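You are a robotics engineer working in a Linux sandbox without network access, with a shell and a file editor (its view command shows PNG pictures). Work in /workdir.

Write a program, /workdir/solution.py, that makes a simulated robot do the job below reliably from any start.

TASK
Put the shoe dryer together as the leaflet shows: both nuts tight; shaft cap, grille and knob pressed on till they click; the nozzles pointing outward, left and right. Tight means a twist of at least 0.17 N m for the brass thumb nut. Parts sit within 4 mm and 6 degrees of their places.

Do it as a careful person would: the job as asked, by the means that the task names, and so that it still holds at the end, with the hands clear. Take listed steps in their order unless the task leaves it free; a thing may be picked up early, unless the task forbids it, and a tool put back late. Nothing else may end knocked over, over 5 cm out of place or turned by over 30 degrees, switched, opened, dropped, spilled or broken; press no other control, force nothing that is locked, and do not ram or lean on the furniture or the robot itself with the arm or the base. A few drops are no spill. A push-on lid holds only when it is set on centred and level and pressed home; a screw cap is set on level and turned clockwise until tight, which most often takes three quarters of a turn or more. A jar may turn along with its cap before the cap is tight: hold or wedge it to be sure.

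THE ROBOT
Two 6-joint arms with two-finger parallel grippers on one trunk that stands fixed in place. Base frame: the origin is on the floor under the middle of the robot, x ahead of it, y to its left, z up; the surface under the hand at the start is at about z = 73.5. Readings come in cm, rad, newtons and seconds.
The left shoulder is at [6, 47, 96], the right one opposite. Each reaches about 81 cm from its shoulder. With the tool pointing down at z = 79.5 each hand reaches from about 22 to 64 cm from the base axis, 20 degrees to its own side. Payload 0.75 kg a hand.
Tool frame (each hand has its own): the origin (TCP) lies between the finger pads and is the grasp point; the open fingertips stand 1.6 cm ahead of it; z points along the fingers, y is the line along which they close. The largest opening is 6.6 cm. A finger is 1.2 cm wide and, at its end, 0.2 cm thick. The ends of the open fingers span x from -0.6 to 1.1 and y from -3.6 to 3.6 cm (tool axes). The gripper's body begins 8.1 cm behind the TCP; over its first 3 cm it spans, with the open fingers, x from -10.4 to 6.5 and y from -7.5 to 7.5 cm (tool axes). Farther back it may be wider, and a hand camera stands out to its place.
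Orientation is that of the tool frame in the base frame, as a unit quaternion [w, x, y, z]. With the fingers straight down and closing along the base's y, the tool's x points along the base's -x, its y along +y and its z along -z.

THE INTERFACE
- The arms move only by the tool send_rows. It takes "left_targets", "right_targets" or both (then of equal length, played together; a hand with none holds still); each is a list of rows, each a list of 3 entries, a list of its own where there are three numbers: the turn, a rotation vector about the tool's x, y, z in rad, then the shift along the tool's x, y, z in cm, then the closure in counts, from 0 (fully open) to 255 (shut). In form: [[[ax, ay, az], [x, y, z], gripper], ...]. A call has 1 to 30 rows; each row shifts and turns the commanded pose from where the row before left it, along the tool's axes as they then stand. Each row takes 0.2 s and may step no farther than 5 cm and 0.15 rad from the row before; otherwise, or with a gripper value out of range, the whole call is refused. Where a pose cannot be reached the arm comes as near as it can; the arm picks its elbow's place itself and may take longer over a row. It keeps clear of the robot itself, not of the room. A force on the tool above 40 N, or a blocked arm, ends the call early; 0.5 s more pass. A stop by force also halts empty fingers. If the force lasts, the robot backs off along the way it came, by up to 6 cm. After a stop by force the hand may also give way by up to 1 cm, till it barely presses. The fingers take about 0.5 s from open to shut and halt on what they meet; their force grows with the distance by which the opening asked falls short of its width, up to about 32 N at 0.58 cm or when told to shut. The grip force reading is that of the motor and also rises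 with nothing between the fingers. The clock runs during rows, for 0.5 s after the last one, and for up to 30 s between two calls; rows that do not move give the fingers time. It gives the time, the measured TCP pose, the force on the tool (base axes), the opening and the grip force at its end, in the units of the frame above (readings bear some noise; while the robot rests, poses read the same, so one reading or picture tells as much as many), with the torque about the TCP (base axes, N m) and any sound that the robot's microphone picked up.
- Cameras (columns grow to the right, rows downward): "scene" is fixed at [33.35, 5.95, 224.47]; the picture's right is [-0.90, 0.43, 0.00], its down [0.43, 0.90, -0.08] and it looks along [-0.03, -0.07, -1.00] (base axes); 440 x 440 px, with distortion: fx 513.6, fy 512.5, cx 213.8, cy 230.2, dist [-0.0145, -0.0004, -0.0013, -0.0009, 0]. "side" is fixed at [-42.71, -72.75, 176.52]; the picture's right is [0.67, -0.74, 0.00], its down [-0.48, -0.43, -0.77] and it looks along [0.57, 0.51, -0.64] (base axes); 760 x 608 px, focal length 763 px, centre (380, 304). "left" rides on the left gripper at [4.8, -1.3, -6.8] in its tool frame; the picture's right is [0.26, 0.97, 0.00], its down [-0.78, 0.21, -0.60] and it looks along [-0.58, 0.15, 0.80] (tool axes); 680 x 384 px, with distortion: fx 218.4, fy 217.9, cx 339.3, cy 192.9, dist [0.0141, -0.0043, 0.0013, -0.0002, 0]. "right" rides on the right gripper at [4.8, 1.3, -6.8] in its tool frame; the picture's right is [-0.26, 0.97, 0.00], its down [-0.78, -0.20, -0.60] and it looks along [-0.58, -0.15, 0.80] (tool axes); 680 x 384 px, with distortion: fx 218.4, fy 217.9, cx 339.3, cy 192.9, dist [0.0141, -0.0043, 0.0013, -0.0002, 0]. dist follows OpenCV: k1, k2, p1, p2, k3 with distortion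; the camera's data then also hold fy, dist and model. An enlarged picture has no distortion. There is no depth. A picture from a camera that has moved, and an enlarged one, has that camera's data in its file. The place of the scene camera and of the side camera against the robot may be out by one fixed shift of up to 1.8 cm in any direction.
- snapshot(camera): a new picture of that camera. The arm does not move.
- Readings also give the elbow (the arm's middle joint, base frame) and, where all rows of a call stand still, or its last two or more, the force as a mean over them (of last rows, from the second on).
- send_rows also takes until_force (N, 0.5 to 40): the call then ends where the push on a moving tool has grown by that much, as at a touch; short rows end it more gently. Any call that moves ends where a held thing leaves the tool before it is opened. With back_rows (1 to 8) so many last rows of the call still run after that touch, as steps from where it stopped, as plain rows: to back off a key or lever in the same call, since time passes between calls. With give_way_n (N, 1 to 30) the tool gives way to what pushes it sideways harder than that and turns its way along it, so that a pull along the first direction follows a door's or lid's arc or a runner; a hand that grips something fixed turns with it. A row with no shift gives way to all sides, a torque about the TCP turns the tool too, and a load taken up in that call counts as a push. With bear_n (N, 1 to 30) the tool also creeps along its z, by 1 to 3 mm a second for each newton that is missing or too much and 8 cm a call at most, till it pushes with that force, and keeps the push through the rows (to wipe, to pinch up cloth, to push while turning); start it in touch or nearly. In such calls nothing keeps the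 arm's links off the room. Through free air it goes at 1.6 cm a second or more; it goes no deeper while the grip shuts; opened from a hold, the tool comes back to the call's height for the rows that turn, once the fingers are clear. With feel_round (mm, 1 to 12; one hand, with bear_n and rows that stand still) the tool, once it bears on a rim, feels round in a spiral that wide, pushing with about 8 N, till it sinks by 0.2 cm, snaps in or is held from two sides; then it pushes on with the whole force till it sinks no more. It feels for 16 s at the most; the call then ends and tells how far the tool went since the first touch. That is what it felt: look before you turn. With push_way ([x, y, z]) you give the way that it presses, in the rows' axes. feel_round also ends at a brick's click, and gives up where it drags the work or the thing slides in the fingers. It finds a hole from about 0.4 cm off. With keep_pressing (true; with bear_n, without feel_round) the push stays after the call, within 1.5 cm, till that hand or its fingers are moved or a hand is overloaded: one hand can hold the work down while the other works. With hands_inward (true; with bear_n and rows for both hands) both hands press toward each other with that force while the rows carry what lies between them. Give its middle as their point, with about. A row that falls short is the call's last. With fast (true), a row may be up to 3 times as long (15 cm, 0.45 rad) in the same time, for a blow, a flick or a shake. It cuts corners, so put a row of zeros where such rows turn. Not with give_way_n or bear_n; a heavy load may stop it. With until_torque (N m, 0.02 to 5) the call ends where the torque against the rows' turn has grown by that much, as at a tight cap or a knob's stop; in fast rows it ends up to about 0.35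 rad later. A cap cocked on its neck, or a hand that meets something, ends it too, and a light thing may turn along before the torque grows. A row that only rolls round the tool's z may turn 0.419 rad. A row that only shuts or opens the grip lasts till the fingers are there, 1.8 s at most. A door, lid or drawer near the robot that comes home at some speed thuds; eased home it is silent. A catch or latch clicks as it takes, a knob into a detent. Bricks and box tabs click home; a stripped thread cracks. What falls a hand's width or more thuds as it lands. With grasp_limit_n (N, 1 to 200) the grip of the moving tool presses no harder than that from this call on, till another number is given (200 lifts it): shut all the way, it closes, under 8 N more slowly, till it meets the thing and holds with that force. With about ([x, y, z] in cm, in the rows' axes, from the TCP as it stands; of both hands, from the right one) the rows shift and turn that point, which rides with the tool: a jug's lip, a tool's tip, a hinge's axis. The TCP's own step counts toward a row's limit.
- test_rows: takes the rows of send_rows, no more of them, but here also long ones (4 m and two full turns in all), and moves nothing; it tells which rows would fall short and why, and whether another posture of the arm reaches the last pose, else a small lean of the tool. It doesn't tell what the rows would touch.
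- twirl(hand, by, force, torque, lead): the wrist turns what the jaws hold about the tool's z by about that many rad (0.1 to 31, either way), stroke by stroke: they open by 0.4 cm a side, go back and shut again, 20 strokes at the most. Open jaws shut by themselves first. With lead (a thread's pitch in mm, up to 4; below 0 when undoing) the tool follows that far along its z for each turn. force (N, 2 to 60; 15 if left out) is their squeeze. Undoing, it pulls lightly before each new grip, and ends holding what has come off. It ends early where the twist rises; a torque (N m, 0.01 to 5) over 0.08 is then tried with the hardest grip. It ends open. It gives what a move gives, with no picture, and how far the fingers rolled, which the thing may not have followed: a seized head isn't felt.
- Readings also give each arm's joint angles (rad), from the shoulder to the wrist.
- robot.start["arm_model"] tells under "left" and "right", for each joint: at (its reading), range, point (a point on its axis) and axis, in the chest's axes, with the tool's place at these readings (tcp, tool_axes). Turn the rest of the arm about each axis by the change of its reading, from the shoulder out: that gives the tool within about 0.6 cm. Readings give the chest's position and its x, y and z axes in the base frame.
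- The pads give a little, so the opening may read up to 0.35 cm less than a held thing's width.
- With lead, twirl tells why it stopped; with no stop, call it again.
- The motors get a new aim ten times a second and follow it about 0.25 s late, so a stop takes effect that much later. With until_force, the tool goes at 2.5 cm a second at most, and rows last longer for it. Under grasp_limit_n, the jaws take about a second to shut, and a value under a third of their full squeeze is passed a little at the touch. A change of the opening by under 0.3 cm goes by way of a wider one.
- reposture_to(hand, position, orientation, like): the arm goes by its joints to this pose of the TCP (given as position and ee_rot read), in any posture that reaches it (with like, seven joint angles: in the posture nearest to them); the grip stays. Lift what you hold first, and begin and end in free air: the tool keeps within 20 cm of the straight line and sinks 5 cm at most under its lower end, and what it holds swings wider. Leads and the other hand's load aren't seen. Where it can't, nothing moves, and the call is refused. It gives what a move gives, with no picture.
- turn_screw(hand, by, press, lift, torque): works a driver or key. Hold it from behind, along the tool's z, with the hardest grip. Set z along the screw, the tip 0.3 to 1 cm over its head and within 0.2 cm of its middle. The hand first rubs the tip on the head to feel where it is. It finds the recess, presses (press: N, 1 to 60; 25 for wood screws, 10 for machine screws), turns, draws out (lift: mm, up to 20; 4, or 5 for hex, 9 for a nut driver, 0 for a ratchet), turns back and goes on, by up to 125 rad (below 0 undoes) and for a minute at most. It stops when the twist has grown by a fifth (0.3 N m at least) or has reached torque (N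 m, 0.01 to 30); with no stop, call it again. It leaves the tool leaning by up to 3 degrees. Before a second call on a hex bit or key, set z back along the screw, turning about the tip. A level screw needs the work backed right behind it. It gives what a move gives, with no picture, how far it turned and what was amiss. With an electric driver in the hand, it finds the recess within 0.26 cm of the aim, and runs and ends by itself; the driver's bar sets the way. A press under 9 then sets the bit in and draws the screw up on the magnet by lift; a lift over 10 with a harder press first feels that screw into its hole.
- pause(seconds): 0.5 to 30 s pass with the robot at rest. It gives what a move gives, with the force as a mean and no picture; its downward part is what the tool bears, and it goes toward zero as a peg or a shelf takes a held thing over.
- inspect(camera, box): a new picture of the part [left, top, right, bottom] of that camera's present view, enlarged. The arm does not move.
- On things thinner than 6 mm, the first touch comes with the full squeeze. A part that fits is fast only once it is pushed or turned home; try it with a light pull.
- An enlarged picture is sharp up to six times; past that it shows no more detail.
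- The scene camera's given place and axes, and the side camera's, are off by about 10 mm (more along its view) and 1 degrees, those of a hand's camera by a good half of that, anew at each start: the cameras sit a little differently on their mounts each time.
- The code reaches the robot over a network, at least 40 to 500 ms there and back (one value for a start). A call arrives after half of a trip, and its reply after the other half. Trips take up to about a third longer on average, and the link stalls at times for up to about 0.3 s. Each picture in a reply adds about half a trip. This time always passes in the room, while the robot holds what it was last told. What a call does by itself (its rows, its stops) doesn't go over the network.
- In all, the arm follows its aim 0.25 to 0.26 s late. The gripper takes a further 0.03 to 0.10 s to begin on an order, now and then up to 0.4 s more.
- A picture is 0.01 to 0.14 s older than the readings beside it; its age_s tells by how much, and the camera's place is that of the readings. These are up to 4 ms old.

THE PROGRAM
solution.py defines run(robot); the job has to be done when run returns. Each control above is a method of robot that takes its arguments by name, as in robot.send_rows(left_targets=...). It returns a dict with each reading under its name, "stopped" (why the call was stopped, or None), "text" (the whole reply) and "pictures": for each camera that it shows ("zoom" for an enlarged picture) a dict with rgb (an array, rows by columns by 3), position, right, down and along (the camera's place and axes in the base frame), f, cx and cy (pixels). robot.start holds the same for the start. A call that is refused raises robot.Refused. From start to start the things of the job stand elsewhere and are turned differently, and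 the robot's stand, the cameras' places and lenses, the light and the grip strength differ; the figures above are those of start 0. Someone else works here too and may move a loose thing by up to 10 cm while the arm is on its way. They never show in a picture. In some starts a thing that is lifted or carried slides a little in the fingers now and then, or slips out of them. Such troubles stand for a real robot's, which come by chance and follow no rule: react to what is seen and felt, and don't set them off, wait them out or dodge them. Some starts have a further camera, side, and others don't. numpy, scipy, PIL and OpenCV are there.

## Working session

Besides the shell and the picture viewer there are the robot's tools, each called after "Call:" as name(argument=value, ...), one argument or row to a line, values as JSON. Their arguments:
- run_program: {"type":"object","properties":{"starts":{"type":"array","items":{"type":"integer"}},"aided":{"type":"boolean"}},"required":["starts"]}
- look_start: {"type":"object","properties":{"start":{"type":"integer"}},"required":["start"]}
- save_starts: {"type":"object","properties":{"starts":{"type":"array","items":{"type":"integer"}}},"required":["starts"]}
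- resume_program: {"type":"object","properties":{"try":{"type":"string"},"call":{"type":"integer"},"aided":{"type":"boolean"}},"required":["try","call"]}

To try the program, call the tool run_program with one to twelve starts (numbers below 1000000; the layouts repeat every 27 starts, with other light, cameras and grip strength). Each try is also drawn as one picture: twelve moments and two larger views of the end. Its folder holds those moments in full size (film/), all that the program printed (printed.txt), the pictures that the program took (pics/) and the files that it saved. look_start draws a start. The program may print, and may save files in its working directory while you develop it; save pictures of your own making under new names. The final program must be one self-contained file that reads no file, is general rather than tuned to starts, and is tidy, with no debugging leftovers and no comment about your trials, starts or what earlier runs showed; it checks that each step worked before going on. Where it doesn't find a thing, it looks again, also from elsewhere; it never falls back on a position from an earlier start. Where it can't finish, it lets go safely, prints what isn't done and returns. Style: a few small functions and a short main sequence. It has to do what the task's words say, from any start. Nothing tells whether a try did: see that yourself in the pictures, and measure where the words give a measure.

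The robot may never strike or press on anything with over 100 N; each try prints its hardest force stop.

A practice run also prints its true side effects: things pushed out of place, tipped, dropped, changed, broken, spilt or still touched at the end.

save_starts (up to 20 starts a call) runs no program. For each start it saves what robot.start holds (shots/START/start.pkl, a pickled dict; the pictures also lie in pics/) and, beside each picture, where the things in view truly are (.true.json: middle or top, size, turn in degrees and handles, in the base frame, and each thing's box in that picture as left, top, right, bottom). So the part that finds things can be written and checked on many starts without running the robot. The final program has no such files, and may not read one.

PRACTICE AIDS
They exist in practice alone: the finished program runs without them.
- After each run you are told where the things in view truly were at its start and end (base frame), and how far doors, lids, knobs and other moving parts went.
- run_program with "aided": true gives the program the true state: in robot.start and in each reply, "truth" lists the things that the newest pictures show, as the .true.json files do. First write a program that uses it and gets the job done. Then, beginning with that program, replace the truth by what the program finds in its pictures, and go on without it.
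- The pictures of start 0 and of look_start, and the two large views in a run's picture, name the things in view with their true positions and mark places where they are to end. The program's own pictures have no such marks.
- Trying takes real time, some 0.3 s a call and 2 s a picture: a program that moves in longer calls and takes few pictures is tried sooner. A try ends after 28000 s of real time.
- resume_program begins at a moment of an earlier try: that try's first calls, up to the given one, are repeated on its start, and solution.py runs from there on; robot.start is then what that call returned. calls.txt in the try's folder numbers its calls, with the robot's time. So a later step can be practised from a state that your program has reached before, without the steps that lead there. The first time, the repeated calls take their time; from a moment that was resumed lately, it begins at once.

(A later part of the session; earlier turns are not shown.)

```bash
cd /workdir && cat src/i_cell.py src/k_job.py
```

```text
# ---------------------------------------------------------------- looking round and getting about

ON_TABLE = doubt((3, 3, 0.05), (0.1, 0.1, 6))


def mosaic(robot, name):
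    """A fixed camera's view at three times its size, put together from enlarged parts."""
    height, width = robot.start["pictures"][name]["rgb"].shape[:2]
    w, h = width // 3 + 2, height // 3 + 2
    tiles = [robot.inspect(camera=name, box=[u, v, u + w, v + h])["pictures"]["zoom"]
             for u in (0, (width - w) // 2, width - w) for v in (0, (height - h) // 2, height - h)]
    whole = dict(tiles[0], rgb=np.zeros((3 * height, 3 * width, 3), np.uint8), f=3 * robot.start["pictures"][name]["f"])
    whole["cx"], whole["cy"] = (tiles[0][c] * whole["f"] / tiles[0]["f"] for c in ("cx", "cy"))
    for tile in tiles:
        k = whole["f"] / tile["f"]
        place = np.array([[k, 0, whole["cx"] - k * tile["cx"]], [0, k, whole["cy"] - k * tile["cy"]]])
        cv2.warpAffine(tile["rgb"], place, (3 * width, 3 * height), whole["rgb"], cv2.INTER_LINEAR, cv2.BORDER_TRANSPARENT)
    return whole


def gazes(target, distances):
    """Tool poses that point at a place from above."""
    return np.array([pose(target, about_z(way * DEG) @ about_y(lean * DEG) @ about_z(spin * DEG) @ DOWNWARD) @ pose((0, 0, -far))
                     for far in distances for lean in (0, 15, 30, 45) for way in range(0, 360 if lean else 1, 30)
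                     for spin in range(0, 360, 30)])


class Cell:
    """The robot at its bench."""

    def __init__(self, robot):
        self.robot, self.calibration = robot, Calibration(robot.start)
        self.bench, self.busy, self.edge = Bench(self.calibration.chains), None, None
        self.arms = {side: Arm(robot, side, self.calibration, self.bench) for side in SIDES}

    def rest_pose(self, arm):
        """A pose aside, or farther back where the arm would hide much of the table from the scene camera."""
        eye, table = self.calibration.mounts["scene"][:3, 3], table_grid(3, (20, 70), (-51, 52)).reshape(-1, 3)
        near, far = (pose((x, math.copysign(y, arm.chain.shoulder[1]), 106), DOWNWARD) for x, y in ((24, 66), (2, 80)))
        hidden = [np.any([hull.hides(table, eye) for hull in arm.hulls(arm.chain.joints(T))], 0).mean() for T in (near, far)]
        return far if hidden[0] > hidden[1] + 0.015 else near

    def use(self, side):
        """Hand out one arm, with the other out of its way; with no side, both are."""
        if self.busy not in (None, side):
            self.travel(self.arms[self.busy], self.rest_pose(self.arms[self.busy]))
        self.busy = side
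        return self.arms.get(side)

    def rising(self, arm, T, height):
        """Joint angles from T upward, drawn in where the arm's reach ends."""
        path = []
        for rise in np.arange(2, height + 1, 2):
            P = raised(T, rise)
            wrist = arm.chain.wrist(P)
            if wrist[2] > 48:
                break
            most = math.sqrt(max(58.5, norm(arm.chain.wrist(T))) ** 2 - wrist[2] ** 2)
            path.append(arm.joints_for(shifted(P, np.r_[wrist[:2] * min(0, most / norm(wrist[:2]) - 1), 0])))
        return path

    def travel(self, arm, T):
        """Go to T up, across and down, by the roomiest way."""
        terrain = self.bench.terrain(arm.load)
        points = hand_points(round(arm.width, 1))
        if arm.load:
            points = np.r_[points, carry(arm.held, np.r_[arm.load.shape.corners, arm.load.shape.edges[::6, :3]])]

        def risk(path, spare):
            if not path:
                return 0
            tools = np.array([arm.tool(q) for q in path])
            room = terrain.clearance(carry_all(tools, points) - spare * UP)
            room[terrain.clearance(arm.chain.forearm(tools)) < 2.6] = -1
            return np.where(room < 0, 50, 1 / (room + 0.2) - 0.26).sum() + 0.03 * len(path)

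        ups, downs = ([[q] + self.rising(arm, P, h) for h in (0, 4, 8, 12, 18, 24)]
                      for q, P in ((arm.q, arm.tool()), (arm.joints_for(T), T)))
        ups, downs = ([(risk(path[1:], 0), path) for path in paths] for paths in (ups, downs))
        ways = []
        for (up_risk, up), (down_risk, down) in itertools.product(ups, downs):
            across = steps_between(up[-1], down[-1], STRIDE)
            ways.append((up_risk + down_risk + risk(up[-1:] + across, 2.5), up[1:] + across + down[-2::-1]))
        cost, path = min(ways, key=lambda way: way[0])
        print("  travel", arm.side, T[:3, 3], "risk", round(cost, 1), len(path))  #dbg
        stopped = arm.follow(path)
        if stopped:
            raise Trouble(f"the {arm.side} arm was stopped: {stopped}")

    def screened(self, view, *without):
        """The view, knowing what else stands in it."""
        view.blockers = view.blockers + [hull for t in self.bench.things if t not in without for hull in t.hulls()]
        return view

    def shift_housing(self, T):
        """Take T as the housing's pose; what is fitted goes with it."""
        change = T @ inv(self.bench.housing.T)
        for thing in self.bench.things:
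            if thing.slot or thing.kind == "housing":
                thing.T = change @ thing.T

    def landmark(self, view):
        """The shape that the housing shows by now, and the view to see it in."""
        lid = [thing for thing in self.bench.all("lid") if thing.slot]
        return SHAPES["closed housing" if lid else "housing"], self.screened(view, self.bench.housing, *lid)

    def fit_housing(self, view, reach, unsure):
        """The housing's pose in a view: near where it was or, failing that, up to reach cm away."""
        (shape, view), T = self.landmark(view), self.bench.housing.T
        fit = locate(shape, [view], T, unsure, 1.0)
        if fit.score < 0.5 and reach:
            fits = [refine(shape, [view], S, S, unsure) for _, S in distinct(view.best_slides(shape, T, reach), 6)]
            fit = max([fit] + fits, key=lambda f: f.score * (f.count > 0.6 * fit.count) + 0.04 * (f is fit))
        print("  housing", round(fit.score, 2), fit.count, offset(fit.T, T)[:3], offset(fit.T, T)[3:] / DEG)  #dbg
        show(view, (shape, fit.T))  #dbg
        return fit

    def sight_housing(self, arm, reach):
        """Improve the calibration and the housing's place from the hand camera's view; tell how
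        far off the housing was: not at all where too little of it shows, endlessly where it is gone."""
        view, T = arm.look(), self.bench.housing.T
        fit = self.fit_housing(view, reach, doubt(0.7, 1) if self.calibration.settled else doubt(3, 5))
        if fit.count < 100 or fit.score < 0.35:
            return np.inf if fit.count > 200 else 0.0
        self.calibration.see_housing(arm.side, arm.q, view, fit)
        self.shift_housing(self.calibration.housing())
        arm.note(arm.reply)
        return norm(offset(fit.T, T) * (1, 1, 1, 10, 10, 10))

    def study_housing(self, side):
        """Look at the whole housing in postures that differ widely, till two views agree."""
        arm, offs = self.use(side), []
        for _ in range(6):
            tools = gazes(carry(self.bench.housing.T, (0, 0, 4)), (20, 25))
            spins = arm.chain.joints(tools)[:, 5]
            cost = efforts(arm.chain, raised(tools, -6), self.bench.terrain(arm.load), OPEN)
            cost += arm.chain.strain(tools) + 0.5 * abs(spins - arm.q[5])
            cost += sum(3 * np.exp(-((spins - spin) / 0.9) ** 2) for spin, _ in offs)
            self.travel(arm, tools[cost.argmin()])
            offs.append((arm.q[5], self.sight_housing(arm, 12)))
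            if len(offs) > 1 and 0 < offs[-1][1] < 0.8:
                return
        raise Trouble(f"the {side} hand's camera does not find the housing")

    def keep_sight(self, arm):
        """Tell whether the housing is where it was; if not, go and find it anew."""
        steady = self.sight_housing(arm, 3) < 1.2
        if not steady:
            self.study_housing(arm.side)
        return steady

    def overview(self):
        """The scene camera's view, with the arms out of it."""
        self.use(None)
        blockers = PLATFORM.hulls + [hull for arm in self.arms.values() for hull in arm.hulls(arm.q)]
        view = Survey(mosaic(self.robot, "scene"), self.calibration.camera("scene"), blockers)
        view.edge = self.edge = self.edge or view.table_edge()
        view.ghosts = self.bench.ghosts
        view.dump = dict(rgb=view.rgb, f=view.f, cx=view.centre[0], cy=view.centre[1])  #dbg
        return view

    def calibrate(self):
        """Find the housing, and tune the cameras and both arms on it."""
        self.calibration.forget()
        self.bench.things = []
        for arm in self.arms.values():
            arm.find_fingers()
        view = self.overview()
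        T = next(iter(view.take("housing", 1)), None)
        if T is None:
            T = self.search("housing").T
        self.calibration.doubt_housing(0, 0, T)
        view.blockers = []
        self.calibration.see_housing("scene", None, view, refine(SHAPES["housing"], [view], T, T, doubt(1, 1)))
        self.bench.things = [Thing("housing", T)]
        for side in reversed(SIDES):
            self.study_housing(side)
        self.calibration.settled = True

    def take_stock(self):
        """Find the loose things on the table anew, keeping hidden ones; tell whether the housing is where it was."""
        bench, view = self.bench, self.overview()
        former = [thing for thing in bench.loose() if not bench.aloft(thing)]
        bench.things = [thing for thing in bench.things if thing not in former]
        fit = self.fit_housing(view, 12, ON_TABLE)
        change = offset(fit.T, bench.housing.T)
        moved = fit.score > 0.25 and (norm(change[:2]) > 0.8 or abs(change[5]) > 2 * DEG)
        if moved:
            self.calibration.doubt_housing(1.0, 2 * DEG, fit.T)
            self.shift_housing(self.calibration.housing())
        view.claim([hull for thing in bench.things if thing.kind not in ("rack", "stand") for hull in thing.hulls()])
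        for kind in list(KINDS)[1:]:
            if bench.missing(kind):
                bench.things += [Thing(kind, T) for T in view.take(kind, bench.missing(kind))]
            if kind == "lid":
                view.claim_backdrop()
        for thing in sorted(former, key=lambda t: view.free(carry(t.T, t.shape.body)).mean()):
            if bench.missing(thing.kind) and all(norm(thing.middle() - t.middle()) > 2.5 for t in bench.all(thing.kind)):
                bench.things.append(thing)
        bench.furnish()
        audit(self, view)  #dbg
        view.claim([hull for thing in bench.things for hull in thing.hulls()])
        bench.ground, bench.table = view.clutter(bench.grid)
        return not moved

    def start(self):
        """Take the arms aside, calibrate on a housing that stays put meanwhile, and find the parts."""
        for arm in self.arms.values():
            arm.swing(raised(arm.tool(), 6))
            arm.swing(self.rest_pose(arm))
        for _ in range(3):
            self.calibrate()
            if self.take_stock():
                break

    def approach(self, tools, width, *without):
        """Bring a hand, opened this wide, a little over the handiest of these poses; tell the arm and that pose."""
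        terrain = self.bench.terrain(*without)
        costs = {side: efforts(arm.chain, tools, terrain, width) + arm.chain.strain(raised(tools, 3))
                 + 0.5 * (side != self.busy) for side, arm in self.arms.items()}
        side = min(costs, key=lambda side: costs[side].min())
        if costs[side].min() == np.inf:
            raise Trouble("no hand gets to the place")
        arm, tool = self.use(side), tools[costs[side].argmin()]
        arm.closure = closure_for(width)
        self.travel(arm, raised(tool, 3))
        return arm, tool

    def peer(self, place, distances):
        """Bring a hand's camera over a place; tell the arm."""
        return self.approach(gazes(place - 3 * UP, distances) @ pose((distances[0] / 5, 0, 0)), OPEN)[0]

    def scan(self, arm, kind, near, level=0.0):
        """Look for one more thing of this kind in the hand camera's view, at a level over the table."""
        view = self.screened(arm.look(kind=Survey), *[t for t in self.bench.things if level and t.kind in ("housing", "lid")])
        view.claim(view.blockers)
        view.edge, view.level, view.ghosts = self.edge, level, self.bench.ghosts
        found = [Thing(kind, T) for T in view.take(kind, 1, near)]
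        for thing in found:
            rest = resting(kind, thing.T, level or None)
            thing.T = view.grounded(kind, thing.T, rest) if rest[2, 3] > thing.T[2, 3] else thing.T
        show(view, *[(t.shape, t.T) for t in found])  #dbg
        self.bench.things += found
        self.bench.furnish()
        return found

    def find_lid(self):
        """Find a lid that may have come down on other things: roughly from above, then from close by."""
        above, shape, guesses = self.overview(), SHAPES["lid"], []
        above.level = 3
        for T in above.take("lid", 1):
            self.bench.things.append(Thing("lid", raised(T, 3)))
            view = self.peer(T[:3, 3] + 3 * UP, (20, 24, 28)).look(kind=Survey)
            lid, view.level = self.bench.things.pop(), above.level
            for roll, pitch, foot in itertools.product(range(-30, 31, 10), range(-24, 25, 6), (0, 2, 4, 6.2, 8)):
                attitude = pose(axes=about_z(yaw_of(T)) @ turn(np.array([roll, pitch, 0]) * DEG))
                guesses += view.best_shifts(shape, above.grounded("lid", T, resting("lid", attitude, foot)), 2.0, 1)
            fits = [refine(shape, [view], S, S, doubt(2, 8)) for _, S in distinct(guesses, 40)]
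            fit = view.facing("lid", max(fits, key=lambda fit: fit.score * min(1, fit.count / 300), default=Fit(T)))
            print("  LID", round(fit.score, 2), fit.count, fit.T[:3, 3], fit.T[:3, 2], yaw_of(fit.T) / DEG, "rough", T[:3, 3])  #dbg
            show(view, (shape, fit.T))  #dbg
            if fit.score > 0.35:
                lid.T = fit.T
                self.bench.things.append(lid)

    def search(self, kind):
        """Go over the whole table with the hands' cameras for a thing that the fixed one does not show."""
        for x, y in [(32, 0), (34, 24), (34, 46), (56, 36), (56, 10), (56, -16), (56, -42), (34, -50), (34, -26)]:
            place = np.array([x, y, TABLE])
            for thing in self.scan(self.peer(place, (18, 24, 30)), kind, (place, 24)):
                return thing
        raise Trouble(f"no {kind} is to be seen")


# ---------------------------------------------------------------- the job

def carry_out(cell, move):
    if move.cost == np.inf:
        raise Trouble("there is no way to get at the part")
    print("MOVE", move.thing.kind, move.side, bool(move.slot), round(move.cost, 1), move.pick[:3, 3], move.pick[:3, 2], move.goal[:3, 3])  #dbg
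    if move.slot and move.slot.kind == "lid":
        arm = cell.use(move.side)
        cell.travel(arm, raised(move.goal @ inv(move.thing.T) @ move.pick, 5))
        cell.keep_sight(arm)
    arm = pick(cell, move)
    if move.slot:
        mount(cell, arm, move.slot)
    else:
        put_down(cell, arm, move.goal)


def free_hands(cell):
    """Set down whatever is held."""
    for arm in cell.arms.values():
        if arm.load:
            put_down(cell, arm, cell.bench.parking(arm.load, arm.chain, arm.held))
        elif arm.width < 1.5:
            arm.grip(1.8)


def look_for_lost(cell, thing, slot):
    """Look from close by for a thing that was lost over the housing: in its slot, then beside it."""
    bench, place, slot, thing.slot = cell.bench, thing.middle(), thing.slot or slot, None
    bench.things = [other for other in bench.things if other is not thing]
    over = box_gaps(bench.housing.T, place[None, :2])[0] < 2 and thing.T[2, 3] > TABLE + 0.3
    if over and slot and slot.kind == thing.kind:
        thing.T = goal_for(cell, slot, thing.T)
        if confirm(cell, cell.peer(thing.middle(), np.array([6, 9, 13]) + thing.shape.radius), thing, slot):
            return bench.things.append(thing)
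    if thing.kind == "lid":
        cell.find_lid()
    elif over:
        level = FEET + (DECK if bench.fitted(SLOTS["lid"][0]) else 0.55)
        arm = cell.peer(np.r_[place[:2], TABLE + level], (14, 18, 24))
        cell.scan(arm, thing.kind, (bench.housing.middle(), 15), level)


def recover(cell, lost, slot):
    """After trouble: empty the hands, and find out where everything is."""
    free_hands(cell)
    while lost:
        look_for_lost(cell, lost.pop(), slot)
    cell.take_stock()


def persist(cell, step, done, slot=None):
    """Repeat a step till it is done."""
    troubles, lost, shaken = 0, [], False
    for _ in range(20):
        try:
            if shaken:
                recover(cell, lost, slot)
            if done():
                return
            shaken = False
            step()
        except Trouble as trouble:
            print("Trouble:", trouble)
            troubles, shaken = troubles + 1, True
            lost += [trouble.lost] if trouble.lost else []
            cell.bench.failed += [cell.arms[cell.busy].tool()] if cell.busy else []
            if troubles > 6:
                raise
    raise Trouble("the parts keep being in each other's way")


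def bring_in_reach(cell):
    """Clear a way and slide the housing to where the arms can do every step."""
    bench = cell.bench
    for kind in GRIPS:
        for _ in range(bench.missing(kind)):
            cell.search(kind)
    site = bench.best_site()
    bench.reserved = bench.swept(site)
    print("SITE", bench.housing.T[:3, 3], site[:3, 3])  #dbg

    def step():
        way = [thing for thing in bench.loose() if bench.in_path(site, carry(thing.T, thing.shape.corners))]
        carry_out(cell, cheapest(bench.aside(thing, []) for thing in way)) if way else tug(cell, site)

    persist(cell, step, lambda: norm((bench.housing.T - site)[:2, 3]) < 1.5)
    bench.reserved = []


def is_done(bench, slot):
    thing = bench.fitted(slot)
    return thing is not None and (thing.fast or slot.kind not in SNAPPING + ("nut",))


def fill(cell, slot):
    """Get a slot's part in and fast, after seeing to any of an earlier step that has come loose."""
    earlier = itertools.takewhile(lambda slots: all(other is not slot for other in slots), SLOTS.values())
    earlier = list(itertools.chain(*earlier))

    def step():
        for other in earlier:
            if not is_done(cell.bench, other):
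                return fill(cell, other)
        if cell.bench.fitted(slot):
            return (tighten if slot.kind == "nut" else push_home)(cell, cell.bench.fitted(slot))
        if not cell.bench.loose(slot.kind):
            cell.take_stock()
        if not cell.bench.loose(slot.kind):
            cell.search(slot.kind)
        move = cell.bench.next_move(slot)
        carry_out(cell, move)
        if move.slot is not slot:
            move.thing.slot = None

    persist(cell, step, lambda: is_done(cell.bench, slot), slot)
    print("== done", slot.kind, "call", cell.robot.n, "cpu", round(time.process_time()), "wall", round(time.time() - T0))  #dbg


def review(cell):
    """See from above that no nozzle has been brushed since it was put on; look closer at any that seems so."""
    bench, view = cell.bench, cell.overview()
    housing = cell.fit_housing(view, 0, ON_TABLE).T
    for slot in SLOTS["nozzle"]:
        nozzle, T = bench.fitted(slot), housing @ slot.place
        view.blockers = [hull for thing in bench.things if thing is not nozzle for hull in thing.hulls()]
        fit = locate(nozzle.shape, [view], T, doubt((1, 1, 0.1), (1, 1, 15)), 1.0)
        print("  REVIEW", round(fit.score, 2), offset(fit.T, T) * np.r_[1, 1, 1, [1 / DEG] * 3])  #dbg
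        if fit.score < 0.25 or abs(offset(fit.T, T)[5]) > 4 * DEG:
            look_for_lost(cell, nozzle, slot)
            fill(cell, slot)


def stand_down(cell):
    """Leave the hands empty and clear, as far as that can be done."""
    for step in (free_hands, free_hands, lambda cell: cell.use(None)):
        try:
            step(cell)
        except (Trouble, ValueError, cell.robot.Refused) as trouble:
            print("Trouble:", trouble)


def run(robot):
    cell = Cell(robot)
    try:
        cell.start()
        save(cell, "survey")  #dbg
        bring_in_reach(cell)
        for slots in SLOTS.values():
            for slot in cell.bench.in_order(slots):
                fill(cell, slot)
        review(cell)
    except (Trouble, ValueError, robot.Refused) as trouble:
        import traceback; traceback.print_exc(file=sys.stdout)  #dbg
        print("Stopped:", trouble)
    stand_down(cell)
    undone = [slot.kind for slot in ALL_SLOTS if not is_done(cell.bench, slot)]
    print("Not done: " + ", ".join(undone) if undone else "The shoe dryer is put together.")
```

```bash
cd /workdir && cat nz3.py | head -60; cat exp/common.py | head -120; cat exp/full.py; cat exp/inj.py
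```

```text
import sys,re,glob,numpy as np
kind=sys.argv[1]; rows=[]
for f in sorted(sum([glob.glob('runs/%s_start*/log.txt'%a) for a in sys.argv[2:]],[])):
    blocks=re.split(r'(?m)^(?=MOVE)',open(f).read().replace('\n     [o',' [o'))
    for b in blocks:
        if b.startswith('MOVE '+kind) and ' True ' in b.splitlines()[0]:
            b=b.split('Trouble')[0]+''.join(re.findall('Trouble.*',b)[:1])
            l=b.splitlines()[0]; v=[np.array(x.split(),float) for x in re.findall(r'\[(.*?)\]',l)]
            att=len(re.findall(r'(?m)^      0 \[',b)); first=b.split('\n      0 [')[0]
            seats=re.findall(r'seat (\S+) (\d+) \[(.*?)\].*\[o(\d+)\]',first)
            hunches=len(set(re.findall(r'(?m)^ +\d+ \[.*(\[[^\[]*\])$',b)))-1
            tr=re.findall('Trouble: (.*)',b)
            if seats: rows.append((att,hunches,f.split('/')[1],seats[-1][0],seats[-1][1],seats[-1][3],round(np.degrees(np.arccos(-v[1][2]))),v[2][2],l.split()[-14] if 0 else '',tr[:1]))
import collections
print(len(rows),collections.Counter(r[0] for r in rows),collections.Counter(min(r[1],5) for r in rows))
for r in sorted(rows,reverse=True)[:int(28)]: print(*r)
import pickle; pickle.dump(rows,open('v/rows.pkl','wb'))


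import pickle,sys,os
np.set_printoptions(precision=2,suppress=True,linewidth=200)
SHOWN=[0]; CALLS=[0]; TRUTH={}; AUDITS=[0]
NAMES={'dryer housing':'housing','dryer lid':'lid','yellow fan wheel':'fan','red shaft cap':'cap','blue filter':'filter','green charcoal pot':'pot','long air tube':'long tube','short air tube':'short tube','orange nozzle':'nozzle'}
def audit(cell,view):
    n=cell.robot.n; tr={(t['name'],)+tuple(np.round(t['centre'])):t for k in range(n-9,n+1) for t in TRUTH.get(k,[])}
    for t in tr.values():
        k=NAMES.get(t['name']); c=np.array(t['centre'])
        if k:
            d=min([norm((x.middle()-c)[:2]) for x in cell.bench.all(k)],default=99)
            if d>(1.2 if k!='nozzle' else 1.8 if t.get('tilt',0)<5 else 3.5): print('  AUDIT',k,c,t.get('tilt',0),round(d,1))
    if AUDITS[0]<3: pickle.dump(dict(pic=view.dump,camera=view.camera,truth=list(tr.values()),start={k:v for k,v in cell.robot.start.items() if k!='pictures'}),open('over%d.pkl'%AUDITS[0],'wb'))
    AUDITS[0]+=1; show(view,*[(t.shape,t.T) for t in cell.bench.things])
def show(view,*fits):
    im=(255*(view.rgb[:,:,::-1]/255.)**0.7).astype('u1').copy()
    for shape,T in fits:
        rows=view.visible(shape,T,3000)
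        if len(rows):
            _,at,n=view.project(rows,T); d,s=view.nearest_edges(at,n,rows[:,6],3)
            for a,dd,ss in zip(at,d,s): cv2.circle(im,tuple(np.round(a*4).astype(int)),3,(0,255,0) if abs(dd)<1.5 and ss>.25 else (0,0,255),-1,cv2.LINE_AA,2)
    os.makedirs('o',exist_ok=True); cv2.imwrite('o/%03d.jpg'%SHOWN[0],im); print('     [o%03d] c%d'%(SHOWN[0],CALLS[0])); SHOWN[0]+=1
class Counted:
    def __init__(s,robot,n=0): s.r,s.n,s.start,s.Refused=robot,n,robot.start,robot.Refused
    def __getattr__(s,k):
        f=getattr(s.r,k)
        def g(**kw):
            s.n+=1; CALLS[0]=s.n; r=f(**kw); s.last=r
            for t in r.get('truth',[]): TRUTH.setdefault(s.n,[]).append(t)
            for l in r['text'].splitlines():
                if any(w in l.lower() for w in('sound','click','heard','thud','short','crack')): print('    TEXT',s.n,l[:300])
            return r
        return g
def save(cell,tag):
    b=cell.bench; slots=[s for v in SLOTS.values() for s in v]
    st=dict(n=cell.robot.n,start=cell.robot.start,cal=(cell.calibration.state,cell.calibration.cover),busy=cell.busy,ground=b.ground,table=b.table,
      things=[(t.kind,t.T,[i for i,s in enumerate(slots) if s is t.slot]) for t in b.things],
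      stiction={s:a.stiction for s,a in cell.arms.items()},arms={s:(a.lag,a.closure,b.things.index(a.load) if a.load else None,a.held,a.reply) for s,a in cell.arms.items()})
    import gzip; pickle.dump(st,gzip.open(f'st_{tag}.pkl','wb',1)); print('== saved',tag,'call',cell.robot.n,flush=True)
def restore(robot,f):
    import gzip; st=pickle.load(gzip.open(f)); robot=Counted(robot,st['n']); robot.start=st['start']; cell=Cell(robot); b=cell.bench; slots=[s for v in SLOTS.values() for s in v]
    cell.calibration.state,cell.calibration.cover=st['cal']; cell.busy,b.ground,b.table=st['busy'],st['ground'],st['table']
    for k,T,i in st['things']: b.things.append(Thing(k,T)); b.things[-1].slot=slots[i[0]] if i else None
    for s,(lag,cl,ld,held,reply) in st['arms'].items():
        a=cell.arms[s]; a.lag,a.closure,a.load,a.held=lag,cl,None if ld is None else b.things[ld],held; a.note(reply)
        if 'stiction' in st: a.stiction=st['stiction'][s]
    return cell
def logged(f):
    def run(robot):
        sys.stdout=open('log.txt','w',buffering=1)
        try: f(robot)
        except Exception:
            import traceback; traceback.print_exc(file=sys.stdout)
        finally: sys.stdout.close(); sys.stdout=sys.__stdout__
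    return run
def brief(r): return ' | '.join(l for l in r['text'].splitlines() if not any(l.startswith(w) for w in('left_pos','right_pos','left_ee','right_ee','chest','left_joint','right_joint','left_elbow','right_elbow','left_mean','right_mean','left_grasp','right_grasp')))
START=int(os.getcwd().split('start')[-1]) if 'start' in os.getcwd() else -1
import time
T0=time.time(); _run=run
@logged
def run(robot): _run(Counted(robot))
import time
T0=time.time()
def last_truth(name):
    for n in sorted(TRUTH,reverse=True):
        for t in TRUTH[n]:
            if t['name']==name: return n,np.array(t['centre']),t.get('tilt',0),t.get('yaw')
DROPS=[]
_travel=Cell.travel
def travel(self,arm,T):
    if not (arm.load and DROPS and arm.load.kind==DROPS[0][0]): return _travel(self,arm,T)
    kind,part=DROPS.pop(0); follow=arm.follow
    arm.follow=lambda path,**o: follow(path[:max(1,round(part*len(path)))],**o)
    try: _travel(self,arm,T)
    finally: del arm.follow
    thing,arm.load=arm.load,None
    print('INJECT',kind,part,thing.middle())
    arm.grip(6.6); arm.grip(0)
    raise Trouble(f"the {kind} is not in the fingers",thing)
Cell.travel=travel
_recover=recover
def recover(cell,lost,slot):
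    _recover(cell,lost,slot)
    print('TRUE lid',last_truth('dryer lid'),[(t.middle(),round(angle_between(t.T[:3,2],UP)/DEG,1),round(yaw_of(t.T)/DEG)) for t in cell.bench.all('lid')])
@logged
def run(robot):
    global STUB_COST
    cell=Cell(Counted(robot)); cell.start(); bring_in_reach(cell)
    for k in ('fan','cap','filter','pot'): del SLOTS[k]
    if START in (74,78): STUB_COST=-8; drawbacks.cache_clear()
    else: DROPS.extend(('lid',p) for p in {65:(0.5,0.6),67:(0.45,0.7,0.8),57:(0.6,0.5,0.9),61:(0.7,1.0)}[START])
    try: fill(cell,SLOTS['lid'][0])
    finally: stand_down(cell)
```

```bash
cd /workdir && cat build.py lint.py t40.py sh.py mm.py
```

```text
"""build.py [--final] [--upto LETTER] [extra files]: concatenate src/*.py (+extras) into solution.py"""
import sys,glob,re
a=sys.argv[1:]; final='--final' in a; a=[x for x in a if x!='--final']; upto='z'
if '--upto' in a: i=a.index('--upto'); upto=a[i+1]; del a[i:i+2]
t=''.join(open(f).read() for f in [f for f in sorted(glob.glob('/workdir/src/*.py')) if f.split('/')[-1][0]<=upto]+a)
if final: t=''.join(l for l in t.splitlines(True) if not l.rstrip().endswith('#dbg')); t=re.sub(r'\n{4,}','\n\n\n',t).rstrip()+'\n'
compile(t,'solution.py','exec'); open('/workdir/solution.py','w').write(t); print(len(t.splitlines()),'lines')
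"""undefined / unused names and attributes in solution.py"""
import ast,builtins,symtable,re,collections
src=open('/workdir/solution.py').read(); tree=ast.parse(src); top=symtable.symtable(src,'s','exec')
G={s.get_name() for s in top.get_symbols() if s.is_assigned() or s.is_imported() or s.is_namespace()}
def walk(t):
    for s in t.get_symbols():
        if s.is_global() and s.is_referenced() and s.get_name() not in G and not hasattr(builtins,s.get_name()): print('undefined',s.get_name(),t.get_name())
    for c in t.get_children(): walk(c)
walk(top)
words=collections.Counter(re.findall(r'\w+',src))
defs={n.name for n in ast.walk(tree) if isinstance(n,(ast.FunctionDef,ast.ClassDef))}
attrs={n.attr for n in ast.walk(tree) if isinstance(n,ast.Attribute) and isinstance(n.ctx,ast.Store)}
for n in sorted(G|defs|attrs):
    if words[n]<2 and not n.startswith('__'): print('unused',n)
for n in ast.walk(tree):
    if isinstance(n,ast.Attribute) and isinstance(n.value,ast.Name) and n.value.id in('arm','cell','bench','thing','nut','view','self','hunch') and n.attr not in defs|attrs|G and n.attr not in('CELL','LOW','SIZE','MARGINS','SLOTS'): print('attr?',n.value.id,n.attr,n.lineno)
from dev import *
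import re,pickle
rows=pickle.load(open('v/rows.pkl','rb')); data=[]
def tube(height,sp=2.2,r=1.3,cl=0.45,ro=1.19,ri=1.0,R=1.7):
    sh=height-sp
    return (rod(R,0,sh-0.04,-1)+circle(R+.01,0,-1)+circle(R-.02,sh-0.04)+rod(r,sh,height-cl)+cone(r,height-cl,ro,height)+circle(ro,height)+circle(ri,height,-1))
def raw(run,c):
    ins=[int(l.split()[0]) for l in open('runs/%s/calls.txt'%run) if 'inspect' in l]
    fs=sorted(glob.glob('runs/%s/pics/*_zoom.png'%run),key=lambda f:int(f.split('/')[-1].split('_')[0]))
    return fs[ins.index(c)]
if __name__=='__main__':
  for r in rows:
    run,o=r[2],r[5]; L=open('runs/%s/log.txt'%run).read()
    c=int(re.search(r'\[o%s\] c(\d+)'%o,L)[1]); mv=re.findall(r'MOVE nozzle.*',L.split('[o%s]'%o)[0])[-1]
    goal=np.array(re.findall(r'\[(.*?)\]',mv)[2].split(),float); h=14.2 if goal[2]>90 else 8.2
    f=[raw(run,c)]
    p=pic(f[0]); V=View(p,campose(p)); T=pose((goal[0],goal[1],80.1)); top=carry(T,(0,0,h))
    th=angle_between(V.eye-top,UP)/DEG
    if th<48: continue
    s=tube(h); fits=[locate(s,[V],shifted(T,d*unit(V.eye-top)),doubt(1,3),2.0,4) for d in (0,-1,1)]
    fit=max(fits,key=lambda f:f.score)
    print(run,o,c,f[0][-13:],round(th),round(fit.score,2),fit.count,round(norm(V.eye-top),1))
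    if fit.score>0.5: data.append((f[0],h,fit.T,th))
  pickle.dump(data,open('v/tubes.pkl','wb'))
import sys,re
# sh.py RUNDIR pattern before after : condensed log around a pattern
L=open('runs/%s/log.txt'%sys.argv[1]).read().replace('\n     [o',' [o').splitlines()
drop=re.compile(sys.argv[5] if len(sys.argv)>5 else r'^      ?\d+ \[|^   lower|^   ease')
L=[l for l in L if not drop.search(l)]
last=-1
for i,l in enumerate(L):
    if re.search(sys.argv[2],l):
        a=max(last+1,i-int(sys.argv[3])); last=min(len(L)-1,i+int(sys.argv[4]))
        if a<=last: print('--'); print('\n'.join(x[:170] for x in L[a:last+1]))
import sys,cv2,numpy as np
# mm.py W COLS run:n,n,n run:n,n ... -> v/a.png (all tiles cropped/padded to 16:9)
W,C=int(sys.argv[1]),int(sys.argv[2]); H=W*385//680; ims=[]
for a in sys.argv[3:]:
    r,ns=a.split(':')
    for n in ns.split(','):
        im=cv2.imread('runs/%s/o/%03d.jpg'%(r,int(n))); k=min(W/im.shape[1],H/im.shape[0]); im=cv2.resize(im,None,fx=k,fy=k,interpolation=cv2.INTER_AREA)
        t=np.zeros((H,W,3),'u1'); t[:min(H,im.shape[0]),:min(W,im.shape[1])]=im[:H,:W]; cv2.putText(t,r.split('start')[1]+':'+n,(2,16),0,.6,(0,255,255),2); ims.append(t)
while len(ims)%C: ims.append(ims[0]*0)
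cv2.imwrite('v/a.png',np.vstack([np.hstack(ims[i:i+C]) for i in range(0,len(ims),C)]))
```

```bash
cd /workdir && cat > q1.py <<'E'
import re,glob,numpy as np
W=[];T=[]
for f in sorted(glob.glob('runs/03[02]_start*/log.txt')+glob.glob('runs/029_start*/log.txt')):
    L=open(f).read()
    for b in re.findall(r'(?s)TIGHTEN.*?(?:TIGHT \d|Trouble)',L):
        w=[float(x) for x in re.findall(r'stroke .*\] (\S+)',b)]; t=[(float(a),int(c)) for a,c in re.findall(r'track nut (\S+) (\d+)',b)]
        W+=w;T+=t
        if any(a<.37 or c<40 for a,c in t) or min(w,default=3)<2.2: print(f,[x for x in t if x[0]<.37 or x[1]<40],[x for x in w if x<2.25])
print(np.quantile(W,[0,.01,.03,.05,.5,.95,1]),np.quantile(T,[0,.01,.03,.05,.5,.95,1],axis=0))
E
python q1.py; cat ed.py
```

```text
runs/029_start46/log.txt [] [2.01]
runs/030_start36/log.txt [] [2.0, 1.98, 2.01]
runs/030_start49/log.txt [] [1.98]
runs/030_start52/log.txt [] [2.17, 2.03, 2.02]
runs/032_start159/log.txt [] [2.01, 2.06]
runs/032_start91/log.txt [(0.19, 136), (0.13, 122), (0.12, 135), (0.1, 135), (0.1, 144), (0.11, 133), (0.02, 142), (0.11, 144)] [1.95, 2.01, 2.13, 2.01, 2.0, 2.0, 1.98, 1.99, 2.02, 2.02]
runs/032_start93/log.txt [(0.13, 143), (0.11, 125)] [1.98, 1.99, 2.03, 2.0, 2.12, 1.99, 1.92]
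runs/032_start93/log.txt [] [2.0]
runs/032_start99/log.txt [(0.29, 144)] [2.08, 1.93]
runs/032_start99/log.txt [(0.21, 144), (0.18, 145), (0.11, 145), (0.15, 132), (0.11, 144), (0.1, 137), (0.14, 144), (0.12, 144), (0.12, 145), (0.09, 144), (0.07, 143), (0.12, 145), (0.1, 145), (0.15, 143), (0.14, 145), (0.13, 142)] [1.99, 2.01, 2.01, 2.02, 2.01, 1.94, 2.03, 2.01, 2.0, 2.03, 2.04, 2.04, 2.03, 1.99, 2.01, 1.95, 2.01]
[1.92   1.98   2.0047 2.02   2.32   2.4    2.45  ] [[2.0000e-02 1.1300e+02]
 [1.1000e-01 1.2842e+02]
 [1.7130e-01 1.4142e+02]
 [4.6000e-01 1.4200e+02]
 [5.8000e-01 1.4400e+02]
 [6.7000e-01 1.4500e+02]
 [7.4000e-01 1.4600e+02]]
def sub(f,*pairs):
    if not f.endswith('.py'): f='/workdir/src/%s.py'%f
    s=open(f).read()
    for a,b in zip(pairs[::2],pairs[1::2]):
        assert s.count(a)==1,(f,a,s.count(a)); s=s.replace(a,b)
    open(f,'w').write(s)
```

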